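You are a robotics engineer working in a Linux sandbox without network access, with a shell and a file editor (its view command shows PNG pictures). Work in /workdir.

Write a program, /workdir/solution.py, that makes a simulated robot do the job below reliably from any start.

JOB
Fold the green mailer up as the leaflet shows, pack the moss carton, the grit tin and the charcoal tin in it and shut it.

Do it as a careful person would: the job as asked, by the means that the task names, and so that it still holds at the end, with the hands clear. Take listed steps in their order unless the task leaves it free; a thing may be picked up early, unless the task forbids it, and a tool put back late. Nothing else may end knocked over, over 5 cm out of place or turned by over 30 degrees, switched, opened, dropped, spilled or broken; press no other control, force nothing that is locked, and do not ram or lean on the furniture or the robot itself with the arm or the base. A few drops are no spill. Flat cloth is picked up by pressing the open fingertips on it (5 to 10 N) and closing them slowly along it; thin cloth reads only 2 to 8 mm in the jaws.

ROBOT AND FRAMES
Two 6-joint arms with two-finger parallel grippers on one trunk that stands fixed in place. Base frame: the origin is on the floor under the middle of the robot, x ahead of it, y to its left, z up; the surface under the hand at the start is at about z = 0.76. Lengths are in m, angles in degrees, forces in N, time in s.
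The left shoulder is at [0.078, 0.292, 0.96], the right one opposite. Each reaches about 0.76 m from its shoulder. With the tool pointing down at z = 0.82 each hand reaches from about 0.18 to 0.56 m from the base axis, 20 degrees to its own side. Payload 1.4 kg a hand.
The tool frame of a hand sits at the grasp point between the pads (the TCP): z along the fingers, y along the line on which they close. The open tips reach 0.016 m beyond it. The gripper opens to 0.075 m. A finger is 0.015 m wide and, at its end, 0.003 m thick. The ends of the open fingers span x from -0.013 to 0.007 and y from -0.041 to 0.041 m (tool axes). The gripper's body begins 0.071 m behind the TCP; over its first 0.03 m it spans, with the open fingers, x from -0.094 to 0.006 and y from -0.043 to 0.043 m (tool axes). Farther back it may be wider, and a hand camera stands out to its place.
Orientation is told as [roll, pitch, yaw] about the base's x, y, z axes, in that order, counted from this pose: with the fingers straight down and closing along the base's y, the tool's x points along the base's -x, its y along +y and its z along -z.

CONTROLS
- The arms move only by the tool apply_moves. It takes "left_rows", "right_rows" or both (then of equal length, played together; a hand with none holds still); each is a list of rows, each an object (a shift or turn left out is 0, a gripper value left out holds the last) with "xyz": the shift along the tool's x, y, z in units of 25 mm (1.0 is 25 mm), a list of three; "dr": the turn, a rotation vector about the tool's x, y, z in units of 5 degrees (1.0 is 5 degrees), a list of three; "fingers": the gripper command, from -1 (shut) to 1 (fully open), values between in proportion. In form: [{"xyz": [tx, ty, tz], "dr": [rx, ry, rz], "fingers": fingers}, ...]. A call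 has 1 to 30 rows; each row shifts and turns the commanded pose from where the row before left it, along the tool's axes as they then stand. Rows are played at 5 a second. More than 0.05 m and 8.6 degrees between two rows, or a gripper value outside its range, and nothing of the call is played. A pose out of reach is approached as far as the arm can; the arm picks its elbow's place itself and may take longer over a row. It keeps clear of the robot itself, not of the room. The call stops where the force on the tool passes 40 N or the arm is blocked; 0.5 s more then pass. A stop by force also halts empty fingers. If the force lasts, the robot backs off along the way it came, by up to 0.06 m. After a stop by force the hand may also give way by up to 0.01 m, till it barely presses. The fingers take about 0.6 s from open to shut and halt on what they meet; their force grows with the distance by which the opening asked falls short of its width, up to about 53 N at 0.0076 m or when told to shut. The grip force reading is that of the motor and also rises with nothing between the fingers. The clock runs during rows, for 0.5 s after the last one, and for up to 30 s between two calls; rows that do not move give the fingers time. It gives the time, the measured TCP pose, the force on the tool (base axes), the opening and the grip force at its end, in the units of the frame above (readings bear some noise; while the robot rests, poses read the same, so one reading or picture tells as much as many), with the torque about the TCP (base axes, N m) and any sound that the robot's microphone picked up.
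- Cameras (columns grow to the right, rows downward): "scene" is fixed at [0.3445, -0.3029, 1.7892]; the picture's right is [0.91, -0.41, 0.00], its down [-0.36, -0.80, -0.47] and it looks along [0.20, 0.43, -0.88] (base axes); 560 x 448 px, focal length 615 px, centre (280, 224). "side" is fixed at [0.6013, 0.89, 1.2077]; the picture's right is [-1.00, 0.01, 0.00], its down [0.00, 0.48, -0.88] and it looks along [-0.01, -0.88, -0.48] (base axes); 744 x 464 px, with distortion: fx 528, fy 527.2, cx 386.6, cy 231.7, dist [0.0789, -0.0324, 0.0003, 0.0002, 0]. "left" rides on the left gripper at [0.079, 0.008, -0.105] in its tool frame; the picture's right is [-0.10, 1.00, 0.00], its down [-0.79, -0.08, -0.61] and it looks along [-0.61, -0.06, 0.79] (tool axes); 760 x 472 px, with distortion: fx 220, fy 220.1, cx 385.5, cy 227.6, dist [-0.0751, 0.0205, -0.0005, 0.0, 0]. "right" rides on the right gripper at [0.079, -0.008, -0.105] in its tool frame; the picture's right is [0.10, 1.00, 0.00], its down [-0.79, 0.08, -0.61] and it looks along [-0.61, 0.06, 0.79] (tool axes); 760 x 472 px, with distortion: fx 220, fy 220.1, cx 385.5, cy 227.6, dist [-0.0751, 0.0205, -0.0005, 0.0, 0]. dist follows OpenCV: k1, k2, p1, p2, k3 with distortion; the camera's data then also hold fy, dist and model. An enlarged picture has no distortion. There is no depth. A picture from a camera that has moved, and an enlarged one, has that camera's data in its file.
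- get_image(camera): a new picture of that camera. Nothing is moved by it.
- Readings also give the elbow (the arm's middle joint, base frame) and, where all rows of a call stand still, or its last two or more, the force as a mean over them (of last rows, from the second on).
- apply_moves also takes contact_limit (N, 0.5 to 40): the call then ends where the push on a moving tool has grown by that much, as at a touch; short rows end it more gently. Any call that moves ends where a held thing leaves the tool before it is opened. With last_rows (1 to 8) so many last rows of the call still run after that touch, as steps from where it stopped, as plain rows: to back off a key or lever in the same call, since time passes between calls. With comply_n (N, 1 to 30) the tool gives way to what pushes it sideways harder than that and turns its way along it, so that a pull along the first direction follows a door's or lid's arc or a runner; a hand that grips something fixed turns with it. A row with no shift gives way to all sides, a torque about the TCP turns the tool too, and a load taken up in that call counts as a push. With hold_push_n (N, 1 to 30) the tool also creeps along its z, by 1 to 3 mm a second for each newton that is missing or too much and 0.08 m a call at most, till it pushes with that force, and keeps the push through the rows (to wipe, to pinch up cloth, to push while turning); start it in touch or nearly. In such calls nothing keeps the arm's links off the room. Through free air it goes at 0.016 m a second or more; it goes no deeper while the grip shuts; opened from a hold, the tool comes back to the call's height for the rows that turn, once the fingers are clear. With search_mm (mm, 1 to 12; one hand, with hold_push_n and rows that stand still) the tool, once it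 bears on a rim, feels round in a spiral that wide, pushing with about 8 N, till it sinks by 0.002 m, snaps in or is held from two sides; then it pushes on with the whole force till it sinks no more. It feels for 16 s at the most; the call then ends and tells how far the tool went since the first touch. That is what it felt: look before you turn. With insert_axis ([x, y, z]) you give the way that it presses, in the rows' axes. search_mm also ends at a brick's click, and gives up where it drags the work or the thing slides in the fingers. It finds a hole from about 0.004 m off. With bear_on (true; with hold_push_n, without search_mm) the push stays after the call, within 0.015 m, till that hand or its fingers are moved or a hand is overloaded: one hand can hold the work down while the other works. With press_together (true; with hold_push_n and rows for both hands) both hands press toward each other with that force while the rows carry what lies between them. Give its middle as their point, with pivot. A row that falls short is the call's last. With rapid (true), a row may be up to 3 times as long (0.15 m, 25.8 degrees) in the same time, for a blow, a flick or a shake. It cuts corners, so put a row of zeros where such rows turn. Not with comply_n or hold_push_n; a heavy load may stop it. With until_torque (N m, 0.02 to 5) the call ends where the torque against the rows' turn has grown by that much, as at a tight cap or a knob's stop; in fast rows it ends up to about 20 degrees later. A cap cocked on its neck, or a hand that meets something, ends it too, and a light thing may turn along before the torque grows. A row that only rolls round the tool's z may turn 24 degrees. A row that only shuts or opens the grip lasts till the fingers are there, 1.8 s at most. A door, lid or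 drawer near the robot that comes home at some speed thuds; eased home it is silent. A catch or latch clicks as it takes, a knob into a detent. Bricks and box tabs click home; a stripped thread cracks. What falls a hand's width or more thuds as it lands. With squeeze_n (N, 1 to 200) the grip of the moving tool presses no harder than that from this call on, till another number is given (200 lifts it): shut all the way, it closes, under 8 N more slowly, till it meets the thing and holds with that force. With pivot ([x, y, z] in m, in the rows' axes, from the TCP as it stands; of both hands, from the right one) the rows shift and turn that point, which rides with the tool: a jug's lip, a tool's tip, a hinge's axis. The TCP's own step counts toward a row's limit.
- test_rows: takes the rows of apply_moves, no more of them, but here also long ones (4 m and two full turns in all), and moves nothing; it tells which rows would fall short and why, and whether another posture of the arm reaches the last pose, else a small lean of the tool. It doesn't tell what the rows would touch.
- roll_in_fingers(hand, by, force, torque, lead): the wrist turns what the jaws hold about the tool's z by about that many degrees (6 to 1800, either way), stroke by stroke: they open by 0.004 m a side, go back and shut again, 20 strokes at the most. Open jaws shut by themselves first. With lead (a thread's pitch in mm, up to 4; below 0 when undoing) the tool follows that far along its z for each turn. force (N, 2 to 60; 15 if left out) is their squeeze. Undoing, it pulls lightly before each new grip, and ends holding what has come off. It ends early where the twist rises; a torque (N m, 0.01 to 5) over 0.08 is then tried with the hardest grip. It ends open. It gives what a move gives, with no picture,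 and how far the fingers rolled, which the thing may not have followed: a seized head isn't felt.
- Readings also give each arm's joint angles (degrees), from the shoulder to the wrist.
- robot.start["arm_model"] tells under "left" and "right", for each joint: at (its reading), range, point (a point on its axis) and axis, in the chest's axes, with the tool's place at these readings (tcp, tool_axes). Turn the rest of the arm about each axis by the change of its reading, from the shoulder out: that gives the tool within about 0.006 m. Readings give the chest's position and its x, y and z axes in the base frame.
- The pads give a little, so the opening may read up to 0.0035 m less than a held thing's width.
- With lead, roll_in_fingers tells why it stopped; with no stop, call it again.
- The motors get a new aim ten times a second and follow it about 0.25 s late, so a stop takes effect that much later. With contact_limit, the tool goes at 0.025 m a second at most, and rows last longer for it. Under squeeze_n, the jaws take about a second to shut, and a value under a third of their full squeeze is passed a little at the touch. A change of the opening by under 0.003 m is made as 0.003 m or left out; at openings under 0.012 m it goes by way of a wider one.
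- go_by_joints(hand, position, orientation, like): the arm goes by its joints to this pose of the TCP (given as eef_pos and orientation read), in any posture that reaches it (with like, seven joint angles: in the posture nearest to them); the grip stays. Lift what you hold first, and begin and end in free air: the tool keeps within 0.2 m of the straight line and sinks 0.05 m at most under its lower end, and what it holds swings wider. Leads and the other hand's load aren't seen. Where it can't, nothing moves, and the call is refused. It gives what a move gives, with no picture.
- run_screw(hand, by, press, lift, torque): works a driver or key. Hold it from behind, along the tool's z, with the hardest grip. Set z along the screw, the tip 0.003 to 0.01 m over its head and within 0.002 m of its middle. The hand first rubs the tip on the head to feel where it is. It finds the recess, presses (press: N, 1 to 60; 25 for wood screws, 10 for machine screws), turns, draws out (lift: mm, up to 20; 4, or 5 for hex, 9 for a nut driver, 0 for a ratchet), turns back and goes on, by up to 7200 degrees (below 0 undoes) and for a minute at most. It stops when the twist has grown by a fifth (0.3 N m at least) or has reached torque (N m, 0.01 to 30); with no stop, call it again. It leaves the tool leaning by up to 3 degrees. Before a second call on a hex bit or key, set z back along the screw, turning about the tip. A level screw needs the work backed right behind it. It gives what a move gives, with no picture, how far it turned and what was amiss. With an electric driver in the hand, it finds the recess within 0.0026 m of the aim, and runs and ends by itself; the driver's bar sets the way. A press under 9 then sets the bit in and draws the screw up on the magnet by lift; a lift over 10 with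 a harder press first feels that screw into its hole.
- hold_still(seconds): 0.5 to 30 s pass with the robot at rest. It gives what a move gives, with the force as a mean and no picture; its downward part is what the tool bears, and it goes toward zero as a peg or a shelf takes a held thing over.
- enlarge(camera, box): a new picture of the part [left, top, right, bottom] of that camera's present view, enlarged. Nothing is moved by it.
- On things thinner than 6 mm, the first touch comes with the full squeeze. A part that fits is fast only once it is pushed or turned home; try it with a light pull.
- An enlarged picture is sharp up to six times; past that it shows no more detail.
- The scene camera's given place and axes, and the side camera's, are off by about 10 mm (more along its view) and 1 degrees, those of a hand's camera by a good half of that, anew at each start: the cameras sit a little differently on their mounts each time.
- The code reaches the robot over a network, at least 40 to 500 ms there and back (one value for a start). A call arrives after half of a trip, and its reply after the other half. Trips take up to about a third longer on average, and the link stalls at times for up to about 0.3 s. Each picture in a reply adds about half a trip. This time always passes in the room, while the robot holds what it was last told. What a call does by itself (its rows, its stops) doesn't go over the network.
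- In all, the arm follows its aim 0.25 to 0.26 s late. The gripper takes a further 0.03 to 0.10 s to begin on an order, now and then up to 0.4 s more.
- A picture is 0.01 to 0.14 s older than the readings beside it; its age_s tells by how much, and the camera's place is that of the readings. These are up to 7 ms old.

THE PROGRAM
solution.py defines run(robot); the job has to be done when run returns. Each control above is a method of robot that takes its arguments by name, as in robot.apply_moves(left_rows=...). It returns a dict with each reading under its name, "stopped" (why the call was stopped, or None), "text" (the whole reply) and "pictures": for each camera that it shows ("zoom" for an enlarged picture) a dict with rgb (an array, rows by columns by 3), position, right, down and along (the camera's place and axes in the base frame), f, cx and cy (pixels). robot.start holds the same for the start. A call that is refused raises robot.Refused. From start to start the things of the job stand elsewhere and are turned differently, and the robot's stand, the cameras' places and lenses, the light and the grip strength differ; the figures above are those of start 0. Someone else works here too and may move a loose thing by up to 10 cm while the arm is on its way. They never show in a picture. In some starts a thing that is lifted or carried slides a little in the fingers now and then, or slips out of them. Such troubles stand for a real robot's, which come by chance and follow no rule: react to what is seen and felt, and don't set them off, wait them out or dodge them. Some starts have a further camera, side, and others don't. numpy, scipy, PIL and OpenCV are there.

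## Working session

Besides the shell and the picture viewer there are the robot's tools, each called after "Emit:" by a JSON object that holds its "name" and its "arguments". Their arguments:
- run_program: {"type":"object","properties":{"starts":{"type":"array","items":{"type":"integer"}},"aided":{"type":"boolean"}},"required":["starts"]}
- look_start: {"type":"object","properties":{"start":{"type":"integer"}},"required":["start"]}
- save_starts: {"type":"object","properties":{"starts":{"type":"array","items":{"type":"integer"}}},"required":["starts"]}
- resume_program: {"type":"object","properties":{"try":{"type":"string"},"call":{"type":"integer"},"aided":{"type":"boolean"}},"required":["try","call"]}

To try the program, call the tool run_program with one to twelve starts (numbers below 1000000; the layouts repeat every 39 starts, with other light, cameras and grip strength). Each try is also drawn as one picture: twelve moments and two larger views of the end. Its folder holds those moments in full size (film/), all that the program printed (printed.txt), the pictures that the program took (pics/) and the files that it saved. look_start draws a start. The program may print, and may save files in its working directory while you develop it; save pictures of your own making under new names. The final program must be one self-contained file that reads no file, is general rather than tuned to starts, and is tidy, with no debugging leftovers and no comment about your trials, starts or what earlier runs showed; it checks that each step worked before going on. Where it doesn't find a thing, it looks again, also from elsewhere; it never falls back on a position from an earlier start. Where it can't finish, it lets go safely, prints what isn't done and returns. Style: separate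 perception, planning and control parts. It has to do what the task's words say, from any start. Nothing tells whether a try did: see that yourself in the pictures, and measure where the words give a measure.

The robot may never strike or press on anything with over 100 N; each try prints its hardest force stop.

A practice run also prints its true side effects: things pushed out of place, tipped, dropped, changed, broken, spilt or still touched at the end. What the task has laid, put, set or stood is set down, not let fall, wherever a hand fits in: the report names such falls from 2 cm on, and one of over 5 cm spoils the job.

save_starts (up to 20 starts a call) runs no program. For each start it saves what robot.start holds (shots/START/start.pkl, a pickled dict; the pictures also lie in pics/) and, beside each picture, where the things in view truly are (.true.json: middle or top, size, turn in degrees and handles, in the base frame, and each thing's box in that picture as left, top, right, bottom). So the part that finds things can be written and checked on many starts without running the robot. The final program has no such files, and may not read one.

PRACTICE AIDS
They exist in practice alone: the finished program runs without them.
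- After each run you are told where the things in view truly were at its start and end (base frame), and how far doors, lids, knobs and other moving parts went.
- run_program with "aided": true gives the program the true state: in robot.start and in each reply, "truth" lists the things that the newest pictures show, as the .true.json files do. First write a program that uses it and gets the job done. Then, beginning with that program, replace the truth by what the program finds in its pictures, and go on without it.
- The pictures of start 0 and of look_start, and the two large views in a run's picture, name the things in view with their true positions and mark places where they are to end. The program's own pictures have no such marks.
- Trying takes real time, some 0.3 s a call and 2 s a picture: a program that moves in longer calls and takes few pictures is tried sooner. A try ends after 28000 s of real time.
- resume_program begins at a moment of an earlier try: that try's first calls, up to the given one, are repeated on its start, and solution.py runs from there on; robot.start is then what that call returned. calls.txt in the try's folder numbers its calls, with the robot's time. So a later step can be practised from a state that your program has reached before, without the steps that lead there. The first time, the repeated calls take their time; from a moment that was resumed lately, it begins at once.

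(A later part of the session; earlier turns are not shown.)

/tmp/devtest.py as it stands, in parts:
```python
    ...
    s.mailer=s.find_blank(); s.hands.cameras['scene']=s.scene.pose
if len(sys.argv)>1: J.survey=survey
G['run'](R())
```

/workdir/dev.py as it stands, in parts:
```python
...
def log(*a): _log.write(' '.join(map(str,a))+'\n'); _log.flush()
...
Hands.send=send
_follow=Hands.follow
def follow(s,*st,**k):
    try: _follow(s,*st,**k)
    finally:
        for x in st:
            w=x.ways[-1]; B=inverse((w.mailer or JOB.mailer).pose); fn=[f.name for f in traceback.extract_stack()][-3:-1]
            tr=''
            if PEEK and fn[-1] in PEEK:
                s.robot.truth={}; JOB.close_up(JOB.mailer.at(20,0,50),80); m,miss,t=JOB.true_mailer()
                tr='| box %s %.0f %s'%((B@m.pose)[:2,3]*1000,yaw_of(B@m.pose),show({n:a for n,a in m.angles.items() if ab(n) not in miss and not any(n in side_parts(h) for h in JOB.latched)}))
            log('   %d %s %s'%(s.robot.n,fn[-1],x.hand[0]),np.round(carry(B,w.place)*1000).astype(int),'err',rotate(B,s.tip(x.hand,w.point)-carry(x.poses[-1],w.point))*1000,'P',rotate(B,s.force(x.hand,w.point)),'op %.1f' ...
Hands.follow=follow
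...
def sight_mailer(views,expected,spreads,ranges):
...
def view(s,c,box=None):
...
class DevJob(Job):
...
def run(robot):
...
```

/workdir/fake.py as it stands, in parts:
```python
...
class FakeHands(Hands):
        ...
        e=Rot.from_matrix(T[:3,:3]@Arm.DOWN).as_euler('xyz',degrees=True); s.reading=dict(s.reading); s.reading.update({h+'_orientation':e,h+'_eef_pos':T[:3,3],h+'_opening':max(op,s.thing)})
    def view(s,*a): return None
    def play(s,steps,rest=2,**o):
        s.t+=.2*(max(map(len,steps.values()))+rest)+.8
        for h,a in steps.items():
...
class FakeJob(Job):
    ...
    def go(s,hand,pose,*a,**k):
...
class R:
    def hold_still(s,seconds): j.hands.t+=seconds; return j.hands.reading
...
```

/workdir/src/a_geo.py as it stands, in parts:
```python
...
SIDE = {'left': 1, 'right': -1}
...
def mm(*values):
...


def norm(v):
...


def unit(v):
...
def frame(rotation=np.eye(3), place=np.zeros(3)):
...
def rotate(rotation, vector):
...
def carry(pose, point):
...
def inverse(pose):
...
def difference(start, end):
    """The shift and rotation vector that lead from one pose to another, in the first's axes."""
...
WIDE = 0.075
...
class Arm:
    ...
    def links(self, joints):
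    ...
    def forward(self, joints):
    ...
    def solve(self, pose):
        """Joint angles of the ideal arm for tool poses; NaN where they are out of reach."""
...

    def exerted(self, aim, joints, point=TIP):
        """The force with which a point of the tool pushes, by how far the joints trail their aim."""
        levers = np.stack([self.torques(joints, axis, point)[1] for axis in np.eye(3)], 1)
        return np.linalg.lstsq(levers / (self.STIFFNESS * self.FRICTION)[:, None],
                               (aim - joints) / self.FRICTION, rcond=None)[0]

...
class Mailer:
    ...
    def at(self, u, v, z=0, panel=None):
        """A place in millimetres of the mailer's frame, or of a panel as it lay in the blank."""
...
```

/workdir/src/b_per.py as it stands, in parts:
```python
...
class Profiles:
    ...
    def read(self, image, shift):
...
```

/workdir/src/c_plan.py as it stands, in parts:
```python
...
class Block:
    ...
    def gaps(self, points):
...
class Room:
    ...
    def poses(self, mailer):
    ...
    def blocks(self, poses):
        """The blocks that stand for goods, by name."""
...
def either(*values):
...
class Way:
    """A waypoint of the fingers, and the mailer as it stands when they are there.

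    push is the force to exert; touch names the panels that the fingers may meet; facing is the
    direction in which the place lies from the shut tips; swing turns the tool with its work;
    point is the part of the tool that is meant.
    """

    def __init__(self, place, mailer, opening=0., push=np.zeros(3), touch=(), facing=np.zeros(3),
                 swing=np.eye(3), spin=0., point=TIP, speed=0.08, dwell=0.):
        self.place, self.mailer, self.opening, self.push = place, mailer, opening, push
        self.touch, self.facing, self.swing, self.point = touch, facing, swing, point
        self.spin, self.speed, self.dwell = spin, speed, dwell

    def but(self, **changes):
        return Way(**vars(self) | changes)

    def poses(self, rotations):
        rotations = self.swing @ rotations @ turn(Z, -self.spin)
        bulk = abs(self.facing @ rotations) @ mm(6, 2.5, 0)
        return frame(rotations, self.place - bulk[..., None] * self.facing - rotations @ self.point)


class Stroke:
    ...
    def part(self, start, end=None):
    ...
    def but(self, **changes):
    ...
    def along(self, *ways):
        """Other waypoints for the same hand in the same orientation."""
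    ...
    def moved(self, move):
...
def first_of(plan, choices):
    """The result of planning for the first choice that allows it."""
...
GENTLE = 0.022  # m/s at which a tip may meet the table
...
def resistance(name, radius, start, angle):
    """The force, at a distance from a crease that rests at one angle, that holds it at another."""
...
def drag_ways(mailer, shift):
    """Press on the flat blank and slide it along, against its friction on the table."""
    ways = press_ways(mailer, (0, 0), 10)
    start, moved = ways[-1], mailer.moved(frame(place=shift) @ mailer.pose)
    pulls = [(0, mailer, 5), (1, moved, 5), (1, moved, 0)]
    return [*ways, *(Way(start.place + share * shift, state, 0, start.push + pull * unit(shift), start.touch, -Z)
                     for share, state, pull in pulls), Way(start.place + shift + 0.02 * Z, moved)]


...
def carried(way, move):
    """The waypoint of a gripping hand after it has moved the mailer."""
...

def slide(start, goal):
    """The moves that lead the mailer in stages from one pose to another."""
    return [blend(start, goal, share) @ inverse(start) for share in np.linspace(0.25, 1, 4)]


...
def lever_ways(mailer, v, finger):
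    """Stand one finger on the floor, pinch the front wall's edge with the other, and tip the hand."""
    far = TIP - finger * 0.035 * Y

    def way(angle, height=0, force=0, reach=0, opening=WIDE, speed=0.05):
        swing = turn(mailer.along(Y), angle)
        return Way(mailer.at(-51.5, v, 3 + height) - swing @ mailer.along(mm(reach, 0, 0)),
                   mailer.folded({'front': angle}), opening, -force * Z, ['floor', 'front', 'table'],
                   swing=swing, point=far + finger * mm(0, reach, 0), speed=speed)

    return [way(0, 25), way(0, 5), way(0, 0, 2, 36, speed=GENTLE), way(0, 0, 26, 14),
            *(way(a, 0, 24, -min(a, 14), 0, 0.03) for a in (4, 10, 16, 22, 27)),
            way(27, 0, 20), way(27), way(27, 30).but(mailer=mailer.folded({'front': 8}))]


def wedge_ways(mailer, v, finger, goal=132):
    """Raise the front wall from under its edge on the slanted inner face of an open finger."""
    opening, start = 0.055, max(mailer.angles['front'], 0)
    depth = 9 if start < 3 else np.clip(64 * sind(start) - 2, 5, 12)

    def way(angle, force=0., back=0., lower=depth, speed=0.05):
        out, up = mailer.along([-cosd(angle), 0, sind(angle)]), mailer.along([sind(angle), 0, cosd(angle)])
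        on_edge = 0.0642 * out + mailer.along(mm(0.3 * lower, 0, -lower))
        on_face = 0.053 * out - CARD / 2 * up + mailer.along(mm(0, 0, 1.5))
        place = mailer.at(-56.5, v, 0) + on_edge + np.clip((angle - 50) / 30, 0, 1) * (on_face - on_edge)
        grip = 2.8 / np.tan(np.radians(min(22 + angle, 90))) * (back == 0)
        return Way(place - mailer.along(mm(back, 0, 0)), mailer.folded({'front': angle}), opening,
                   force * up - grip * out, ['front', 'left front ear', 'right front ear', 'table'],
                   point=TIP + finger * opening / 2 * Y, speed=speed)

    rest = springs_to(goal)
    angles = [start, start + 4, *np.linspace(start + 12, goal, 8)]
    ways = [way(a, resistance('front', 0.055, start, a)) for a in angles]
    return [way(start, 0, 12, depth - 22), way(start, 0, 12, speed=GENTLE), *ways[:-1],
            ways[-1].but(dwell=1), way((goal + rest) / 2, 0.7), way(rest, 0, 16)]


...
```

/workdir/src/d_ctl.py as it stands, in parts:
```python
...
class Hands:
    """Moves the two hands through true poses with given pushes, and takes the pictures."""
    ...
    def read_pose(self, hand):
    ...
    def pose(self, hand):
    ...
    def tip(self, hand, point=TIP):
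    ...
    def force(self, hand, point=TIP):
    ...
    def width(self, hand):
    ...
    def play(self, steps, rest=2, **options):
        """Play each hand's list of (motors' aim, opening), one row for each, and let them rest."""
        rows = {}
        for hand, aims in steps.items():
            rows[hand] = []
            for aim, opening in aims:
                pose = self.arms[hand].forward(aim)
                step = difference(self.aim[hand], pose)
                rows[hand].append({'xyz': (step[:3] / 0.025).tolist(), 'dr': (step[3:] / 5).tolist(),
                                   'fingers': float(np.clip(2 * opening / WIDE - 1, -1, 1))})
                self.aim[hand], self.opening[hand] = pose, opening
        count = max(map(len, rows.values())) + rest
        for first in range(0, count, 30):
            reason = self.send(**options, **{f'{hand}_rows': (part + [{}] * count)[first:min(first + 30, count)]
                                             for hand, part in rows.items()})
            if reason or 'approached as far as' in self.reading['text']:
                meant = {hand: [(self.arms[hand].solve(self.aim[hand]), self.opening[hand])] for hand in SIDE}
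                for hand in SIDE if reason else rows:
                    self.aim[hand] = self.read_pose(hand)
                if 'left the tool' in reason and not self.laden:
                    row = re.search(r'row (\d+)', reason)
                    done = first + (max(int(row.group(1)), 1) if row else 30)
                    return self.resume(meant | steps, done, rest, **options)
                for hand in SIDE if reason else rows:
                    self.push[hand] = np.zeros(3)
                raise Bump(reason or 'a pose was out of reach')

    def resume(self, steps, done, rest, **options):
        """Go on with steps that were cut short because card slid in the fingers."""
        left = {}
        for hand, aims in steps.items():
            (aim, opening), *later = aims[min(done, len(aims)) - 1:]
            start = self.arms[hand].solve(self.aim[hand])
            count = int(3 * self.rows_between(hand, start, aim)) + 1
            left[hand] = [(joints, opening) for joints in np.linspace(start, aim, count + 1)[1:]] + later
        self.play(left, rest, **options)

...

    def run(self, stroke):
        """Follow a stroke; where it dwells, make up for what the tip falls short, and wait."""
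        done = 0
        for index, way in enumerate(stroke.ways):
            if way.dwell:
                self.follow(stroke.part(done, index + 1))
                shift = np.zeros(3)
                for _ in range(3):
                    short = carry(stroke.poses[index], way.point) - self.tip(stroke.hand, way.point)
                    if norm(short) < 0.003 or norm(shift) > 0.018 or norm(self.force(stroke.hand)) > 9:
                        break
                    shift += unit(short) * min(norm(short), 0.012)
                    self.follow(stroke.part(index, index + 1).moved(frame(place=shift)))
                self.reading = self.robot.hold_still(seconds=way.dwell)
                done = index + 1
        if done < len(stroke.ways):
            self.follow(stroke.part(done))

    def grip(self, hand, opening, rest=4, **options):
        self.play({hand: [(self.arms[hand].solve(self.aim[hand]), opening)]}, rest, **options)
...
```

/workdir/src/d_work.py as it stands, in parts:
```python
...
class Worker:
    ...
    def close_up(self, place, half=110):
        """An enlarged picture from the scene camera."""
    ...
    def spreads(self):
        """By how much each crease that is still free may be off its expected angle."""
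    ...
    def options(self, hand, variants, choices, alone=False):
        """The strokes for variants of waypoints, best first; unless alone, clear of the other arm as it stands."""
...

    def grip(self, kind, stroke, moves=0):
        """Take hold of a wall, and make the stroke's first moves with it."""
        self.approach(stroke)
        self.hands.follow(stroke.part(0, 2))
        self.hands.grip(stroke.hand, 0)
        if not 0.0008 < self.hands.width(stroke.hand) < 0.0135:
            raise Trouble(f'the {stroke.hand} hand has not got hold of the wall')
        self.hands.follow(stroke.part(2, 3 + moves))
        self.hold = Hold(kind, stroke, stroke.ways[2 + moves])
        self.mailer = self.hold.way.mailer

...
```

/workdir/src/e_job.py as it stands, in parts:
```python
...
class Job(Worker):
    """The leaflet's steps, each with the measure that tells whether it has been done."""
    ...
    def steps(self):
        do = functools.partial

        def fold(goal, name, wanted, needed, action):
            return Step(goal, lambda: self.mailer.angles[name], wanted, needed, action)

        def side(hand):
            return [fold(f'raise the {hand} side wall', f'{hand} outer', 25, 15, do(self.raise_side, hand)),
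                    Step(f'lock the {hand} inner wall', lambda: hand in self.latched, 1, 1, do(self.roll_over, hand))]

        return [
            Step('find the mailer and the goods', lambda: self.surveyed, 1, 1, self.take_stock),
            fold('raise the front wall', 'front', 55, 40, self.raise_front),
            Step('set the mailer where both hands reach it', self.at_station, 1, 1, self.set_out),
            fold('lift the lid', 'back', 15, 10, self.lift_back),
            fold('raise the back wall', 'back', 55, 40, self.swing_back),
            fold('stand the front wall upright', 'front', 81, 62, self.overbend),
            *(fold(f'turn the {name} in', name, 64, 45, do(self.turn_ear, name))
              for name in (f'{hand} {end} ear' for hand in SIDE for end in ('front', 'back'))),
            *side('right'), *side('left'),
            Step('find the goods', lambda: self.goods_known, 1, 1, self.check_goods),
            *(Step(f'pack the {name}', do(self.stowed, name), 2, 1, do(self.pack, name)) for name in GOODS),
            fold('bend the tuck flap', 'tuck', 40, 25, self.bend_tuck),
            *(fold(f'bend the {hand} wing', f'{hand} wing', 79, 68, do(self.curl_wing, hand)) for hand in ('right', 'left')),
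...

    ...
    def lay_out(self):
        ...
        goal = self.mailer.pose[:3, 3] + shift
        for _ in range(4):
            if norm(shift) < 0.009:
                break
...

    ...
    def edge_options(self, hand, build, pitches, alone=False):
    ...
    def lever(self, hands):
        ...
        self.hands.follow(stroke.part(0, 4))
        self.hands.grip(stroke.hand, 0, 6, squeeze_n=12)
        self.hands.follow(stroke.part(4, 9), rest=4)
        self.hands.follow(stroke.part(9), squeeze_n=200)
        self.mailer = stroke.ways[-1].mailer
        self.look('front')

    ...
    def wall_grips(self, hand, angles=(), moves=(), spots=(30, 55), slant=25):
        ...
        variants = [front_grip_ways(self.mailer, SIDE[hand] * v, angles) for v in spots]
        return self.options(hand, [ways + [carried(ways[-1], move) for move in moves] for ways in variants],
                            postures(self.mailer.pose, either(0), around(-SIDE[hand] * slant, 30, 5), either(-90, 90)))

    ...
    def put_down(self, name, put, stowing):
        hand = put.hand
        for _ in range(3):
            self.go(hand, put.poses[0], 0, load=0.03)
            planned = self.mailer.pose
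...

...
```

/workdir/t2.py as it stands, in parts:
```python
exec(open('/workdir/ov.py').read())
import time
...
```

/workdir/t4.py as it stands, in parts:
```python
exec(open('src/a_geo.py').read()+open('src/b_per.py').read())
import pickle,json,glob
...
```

```bash
cd /workdir; cat > /tmp/ed.py <<'E'
import sys
def sub(f,a,b,n=1):
    f='/workdir/'+(f if '/' in f or f in('dev.py','fake.py') else 'src/'+f); s=open(f).read()
    assert s.count(a)>=1,('missing',a[:70]); assert n==0 or s.count(a)==n,('count',s.count(a),a[:70]); open(f,'w').write(s.replace(a,b))
def cut(f,a,b,new):
    f='/workdir/'+(f if f in('dev.py','fake.py') else 'src/'+f); s=open(f).read(); i=s.index(a); j=s.index(b,i+1) if b else len(s); open(f,'w').write(s[:i]+new+s[j:])
E
cp /tmp/ed.py /workdir/ed.py; python3 - <<'E'
from ed import *
sub('a_geo.py','''    def exerted(self''','''    def aim_behind(self, read_pose, force, moment):
        """The motors' aim, from a resting pose and the load that their torques stand for."""
        joints = self.solve(read_pose)
        torques = self.torques(joints, force, np.zeros(3))[1] + rotate(self.links(joints), self.axes) @ moment
        return self.forward(joints - torques / self.STIFFNESS)

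    def exerted(self''')
sub('d_ctl.py','''                for hand in SIDE if reason else rows:
                    self.aim[hand] = self.read_pose(hand)
''','''                self.find_aims(SIDE if reason else rows)
''')
sub('d_ctl.py','''    def resume(self''','''    def find_aims(self, hands):
        """Work out where a stop has left the commanded poses."""
        loads = []
        for _ in range(3):
            self.reading = self.robot.hold_still(seconds=0.5)
            loads.append([[self.reading[f'{hand}_{name}'] for name in ('wrist_force', 'moment')] for hand in hands])
        for hand, load in zip(hands, np.mean(loads, 0)):
            self.aim[hand] = self.arms[hand].aim_behind(self.read_pose(hand), *load)

    def resume(self''')
cut('d_ctl.py','    def run(self','    def grip(','''    def run(self, stroke):
        """Follow a stroke; at waypoints that are checked, make up for what the tip falls short."""
        done, shift = 0, np.zeros(3)
        for index, way in enumerate(stroke.ways):
            for _ in range(way.checks):
                self.follow(stroke.part(min(done, index), index + 1).moved(frame(place=shift)))
                done = index + 1
                short = carry(stroke.poses[index], way.point) - self.tip(stroke.hand, way.point)
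                if norm(short) < 0.003 or norm(self.force(stroke.hand, way.point) - way.push) > 7:
                    break
                shift = limited(shift + limited(short, 0.012), 0.028)
            if way.dwell:
                self.reading = self.robot.hold_still(seconds=way.dwell)
            if way.checks > 1:
                shift = np.zeros(3)
        if done < len(stroke.ways):
            self.follow(stroke.part(done))

''')
sub('c_plan.py','''speed=0.08, dwell=0.):''','''speed=0.08, checks=0, dwell=0.):''')
sub('c_plan.py','''self.spin, self.speed, self.dwell = spin, speed, dwell''','''self.spin, self.speed, self.checks, self.dwell = spin, speed, checks, dwell''')
sub('c_plan.py','''    point is the part of the tool that is meant.''','''    point is the part of the tool that is meant; checks is how often its arrival there is measured
    and corrected, and dwell how long it then stays.''')
sub('c_plan.py','''    pulls = [(0, mailer, 5), (1, moved, 5), (1, moved, 0)]
    return [*ways, *(Way(start.place + share * shift, state, 0, start.push + pull * unit(shift), start.touch, -Z)
                     for share, state, pull in pulls), Way(start.place + shift + 0.02 * Z, moved)]''','''    pull = start.but(push=start.push + 5 * unit(shift), speed=0.08)
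    end = start.but(place=start.place + shift, mailer=moved, speed=0.08)
    return [*ways, pull, end.but(push=pull.push, checks=3), end, Way(end.place + 0.02 * Z, moved)]''')
sub('c_plan.py','''    ways = [way(a, resistance('front', 0.055, start, a)) for a in angles]
    return [way(start, 0, 12, depth - 22), way(start, 0, 12, speed=GENTLE), *ways[:-1],
            ways[-1].but(dwell=1),''','''    ways = [way(a, resistance('front', 0.055, start, a)).but(checks=int(a > 30)) for a in angles]
    return [way(start, 0, 12, depth - 22), way(start, 0, 12, speed=GENTLE).but(checks=1), *ways[:-1],
            ways[-1].but(checks=4, dwell=1),''')
sub('d_work.py','''        self.hands.follow(stroke.part(2, 3 + moves))''','''        self.hands.run(stroke.part(2, 3 + moves))''')
sub('e_job.py','''self.options(hand, [ways + [carried(ways[-1], move) for move in moves] for ways in variants],
                            postures''','''self.options(hand, [carrying(ways, moves) for ways in variants],
                            postures''')
sub('e_job.py','''[ways + [carried(ways[-1], move) for move in moves] for ways in variants],''','''[carrying(ways, moves) for ways in variants],''')
sub('c_plan.py','''def slide(start, goal):''','''def carrying(ways, moves):
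    """The waypoints of a grip and of moves made with it; the end of a slide is checked."""
    return ways + [carried(ways[-1], move).but(checks=3 * (index == STAGES - 1)) for index, move in enumerate(moves)]


def slide(start, goal):''')
sub('c_plan.py','np.linspace(0.25, 1, 4)]','np.linspace(0, 1, STAGES + 1)[1:]]')
sub('e_job.py',"'front', 55, 40, self.raise_front","'front', 62, 54, self.raise_front")
sub('e_job.py','''        for _ in range(4):
            if norm(shift) < 0.009:''','''        for _ in range(3):
            if norm(shift) < 0.012:''')
E
grep -n "dwell" src/c_plan.py; grep -n "^GENTLE\|^HOLD\|^CREASE" -A1 src/*.py; grep -n "^def unit" -A4 src/a_geo.py
```

```text
147:    and corrected, and dwell how long it then stays.
151:                 swing=np.eye(3), spin=0., point=TIP, speed=0.08, checks=0, dwell=0.):
154:        self.spin, self.speed, self.checks, self.dwell = spin, speed, checks, dwell
469:def fold_ways(mailer, name, spot, goal, touch=(), sag=0., dwell=0.5):
487:    return [way(start, 0.02 + sag), *map(way, angles[:-1]), way(goal).but(dwell=dwell),
525:            ways[-1].but(checks=4, dwell=1), way((goal + rest) / 2, 0.7), way(rest, 0, 16)]
564:            lid_way(mailer, peak, 30).but(dwell=8), *(lid_way(mailer, angle, rest) for angle in (110, 88)),
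699:    pinch = way(peak).but(dwell=2)
src/c_plan.py:380:CREASE = 0.9  # N m that one metre of fresh crease takes before it gives
src/c_plan.py:381:HOLD = 0.032
src/c_plan.py:382:GENTLE = 0.022  # m/s at which a tip may meet the table
src/c_plan.py-383-
--
src/d_work.py:5:CREASE_RANGES = {'front': (0, 110), 'back': (0, 100), 'lid': (-10, 92), 'tuck': (0, 110)} | {
src/d_work.py-6-    f'{hand} {part}': span for hand in SIDE for part, span in (
55:def unit(v):
56-    v = np.asarray(v, float)
57-    return v / np.maximum(norm(v), 1e-12)[..., None]
58-
59-
```

```bash
cd /workdir; python3 - <<'E'
from ed import *
sub('a_geo.py','''def unit(v):''','''def limited(v, length):
    return unit(v) * min(norm(v), length)


def unit(v):''')
sub('c_plan.py','way(goal).but(dwell=dwell)','way(goal).but(checks=4, dwell=dwell)')
sub('c_plan.py','30).but(dwell=8)','30).but(checks=4, dwell=8)')
sub('c_plan.py','pinch = way(peak).but(dwell=2)','pinch = way(peak)')
sub('c_plan.py','GENTLE = 0.022  # m/s at which a tip may meet the table\n','GENTLE = 0.022  # m/s at which a tip may meet the table\nSTAGES = 4  # waypoints of a slide\n')
sub('c_plan.py','''way(0, 0, 2, 36, speed=GENTLE), way(0, 0, 26, 14),''','''way(0, 0, 5, 36, speed=GENTLE), way(0, 0, 21, 14), way(0, 0, 25, 10, 0),''')
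sub('e_job.py','''        self.hands.grip(stroke.hand, 0, 6, squeeze_n=12)
        self.hands.follow(stroke.part(4, 9), rest=4)
        self.hands.follow(stroke.part(9), squeeze_n=200)
''','''        self.hands.grip(stroke.hand, 0, 6, squeeze_n=7)
        self.hands.follow(stroke.part(4, 5))
        self.hands.grip(stroke.hand, 0, 3, squeeze_n=12)
        self.hands.follow(stroke.part(5, 10), rest=4)
        self.hands.follow(stroke.part(10), squeeze_n=200)
''')
sub('dev.py',''''op %.1f'%(1000*s.width(x.hand)),tr)''',''''op %.1f'%(1000*s.width(x.hand)),*(['B',bias(s,x.hand)] if BIAS else []),tr)''')
sub('dev.py','''_follow=Hands.follow''','''BIAS=False
def bias(s,h): return np.round(1000*(s.arms[h].aim_behind(s.read_pose(h),s.reading[h+'_wrist_force'],s.reading[h+'_moment'])-s.aim[h])[:3,3]).astype(int)
_follow=Hands.follow''')
sub('fake.py',"    def view(s,*a): return None\n","    def view(s,*a): return None\n    def find_aims(s,*a): pass\n")
E
cat > exp.py <<'E'

BIAS=True
def lever(self,hands):
    if not hasattr(self,'tested'):
        self.tested=1; H=self.hands
        V=[(26,14,12),(21,14,7),(16,18,5),(21,8,7),(21,22,7),(18,14,12)]
        k=int(self.mailer.pose[0,3]*1e4)%6
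        for F,reach,sq in V[k:]+V[:k]:
            st=first_of(lambda hand: self.edge_options(hand, lever_ways, either(2.5)), hands)[0]; h=st.hand; w=st.ways[3]
            try:
                self.go(h,st.poses[0],WIDE)
                fin=np.sign(st.ways[2].point[1]-st.ways[0].point[1])
                w=w.but(push=-F*Z,point=st.ways[0].point+fin*mm(0,reach,0),place=self.mailer.at(-51.5-reach,carry(inverse(self.mailer.pose),w.place)[1]*1000,3))
                H.follow(st.along(*st.ways[:3],w)); a=difference(st.along(w).poses[0],H.pose(h))
                H.grip(h,0,6,squeeze_n=sq); b=difference(st.along(w).poses[0],H.pose(h))
                log(' VAR',F,reach,sq,'op %.1f gf %.1f'%(H.width(h)*1000,H.reading[h+'_gripper_force']),'rot',a[3:],b[3:],'dx',(b-a)[:3]*1000)
                H.grip(h,WIDE,3,squeeze_n=200); H.follow(st.along(st.ways[2].but(speed=.05),st.ways[0]))
            except Bump:
                log(' VAR',F,reach,sq,'STOP op %.1f'%(H.width(h)*1000)); H.grip(h,WIDE,3,squeeze_n=200); H.follow(st.along(st.ways[0]))
            self.mailer=sight_mailer([self.close_up(self.mailer.at(40,0,60))],self.mailer,self.spreads(),{}).mailer
    Job.lever(self,hands)
DevJob.lever=lever
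E
./mk "raise the right side" 520; cd /tmp/devtest; rm -f *; sed -i "s/^if len(sys.argv)>1: J.survey=survey/if len(sys.argv)>1:\n    J.survey=survey; _s=G['_sight']; G['_sight']=lambda v,e,s,r: type('S',(),dict(agreement=.9,mailer=e)); J.find_goods=lambda s:None; G['LIMIT']=500/" /tmp/devtest.py; export OMP_NUM_THREADS=1; timeout 400 python3 /tmp/devtest.py x;  grep -v "KEY\|TXT" log.txt | cut -c1-150 | grep -v LOOK | grep "VAR\|==\|FAIL\|GAVE\|OVER\|rror" | head -30;  grep "lever l" log.txt | head -2
```

```text
== find the mailer and the goods 0 0s real 0
== raise the front wall 6 6s real 0
GAVE UP on.py", line 2235, in attempt
ValueError: min() iterable argument is empty
```

```bash
cd /tmp/devtest; tail -18 log.txt | cut -c1-150
```

```text
    ~~~~~~~~~~~^^
  File "/workdir/solution.py", line 2746, in action
    try: act()
         ~~~^^
  File "/workdir/solution.py", line 2298, in raise_front
    self.lay_out()
    ~~~~~~~~~~~~^^
  File "/workdir/solution.py", line 2260, in lay_out
    shift = self.room.prying_place(self.mailer)
  File "/workdir/solution.py", line 1087, in prying_place
    return min((mm(x, y, 0) for x in range(-100, 170, 10) for y in (0, -30, 30, 60, -60, 90)), key=flaw)
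  File "/workdir/solution.py", line 1083, in flaw
    spare = min(self.clearance(moved), self.front + 0.525 - reach[0], self.left + 0.01 - reach[1])
                ~~~~~~~~~~~~~~^^^^^^^
  File "/workdir/solution.py", line 1075, in clearance
    return min(block.gaps(outline).min() for block in [*self.on_tray, *self.blocks(self.goods).values()])
ValueError: min() iterable argument is empty
```

```bash
cd /workdir; python3 - <<'E'
from ed import *
sub('c_plan.py','return min(block.gaps(outline).min() for block in [*self.on_tray, *self.blocks(self.goods).values()])','''blocks = [*self.on_tray, *self.blocks(self.goods).values()]
        return min((block.gaps(outline).min() for block in blocks), default=1)''')
E
./mk "raise the right side" 520; cd /tmp/devtest; rm -f *; export OMP_NUM_THREADS=1; timeout 400 python3 /tmp/devtest.py x;  grep -v "KEY\|TXT" log.txt | cut -c1-150 | grep -v LOOK | grep "VAR\|==\|FAIL\|GAVE\|OVER\|rror" | head -24;  grep "lever l" log.txt | head -2
```

```text
== find the mailer and the goods 0 0s real 0
== raise the front wall 6 6s real 0
 VAR 26 14 12 op 2.5 gf 0.1 rot [14.2 -4.1 -1.1] [14.2 -4.1 -1.1] dx [-0. -0.  0.]
 VAR 21 14 7 op 2.5 gf 0.1 rot [11.3 -3.3 -0.7] [11.3 -3.3 -0.7] dx [ 0. -0. -0.]
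 VAR 16 18 5 op 2.5 gf 0.1 rot [ 8.1 -2.6 -0.4] [ 8.1 -2.6 -0.4] dx [-0.  0. -0.]
 VAR 21 8 7 op 2.5 gf 0.1 rot [12.3 -3.3 -0.8] [12.3 -3.3 -0.8] dx [ 0.  0. -0.]
 VAR 21 22 7 op 2.5 gf 0.1 rot [10.1 -3.4 -0.6] [10.1 -3.4 -0.6] dx [0. 0. 0.]
 VAR 18 14 12 op 2.5 gf 0.1 rot [ 9.7 -2.8 -0.5] [ 9.7 -2.8 -0.5] dx [0. 0. 0.]
== set the mailer where both hands reach it 95 171s real 5
== lift the lid 114 201s real 6
== raise the back wall 143 252s real 8
== stand the front wall upright 160 273s real 9
== turn the left front ear in 168 285s real 10
== turn the left back ear in 194 324s real 11
== turn the right front ear in 202 336s real 11
== turn the right back ear in 229 378s real 13
OVER 237 390s real 13
   21 lever l [-66  28   3] err [-74.   -5.9 -40.3] P [-0. -0.  0.] op 75.0 B [-2  1 -1] 
   24 lever l [-51  28  28] err [-0.1  0.  -0. ] P [ 0. -0. -0.] op 75.0 B [-3  1 -2] 
```

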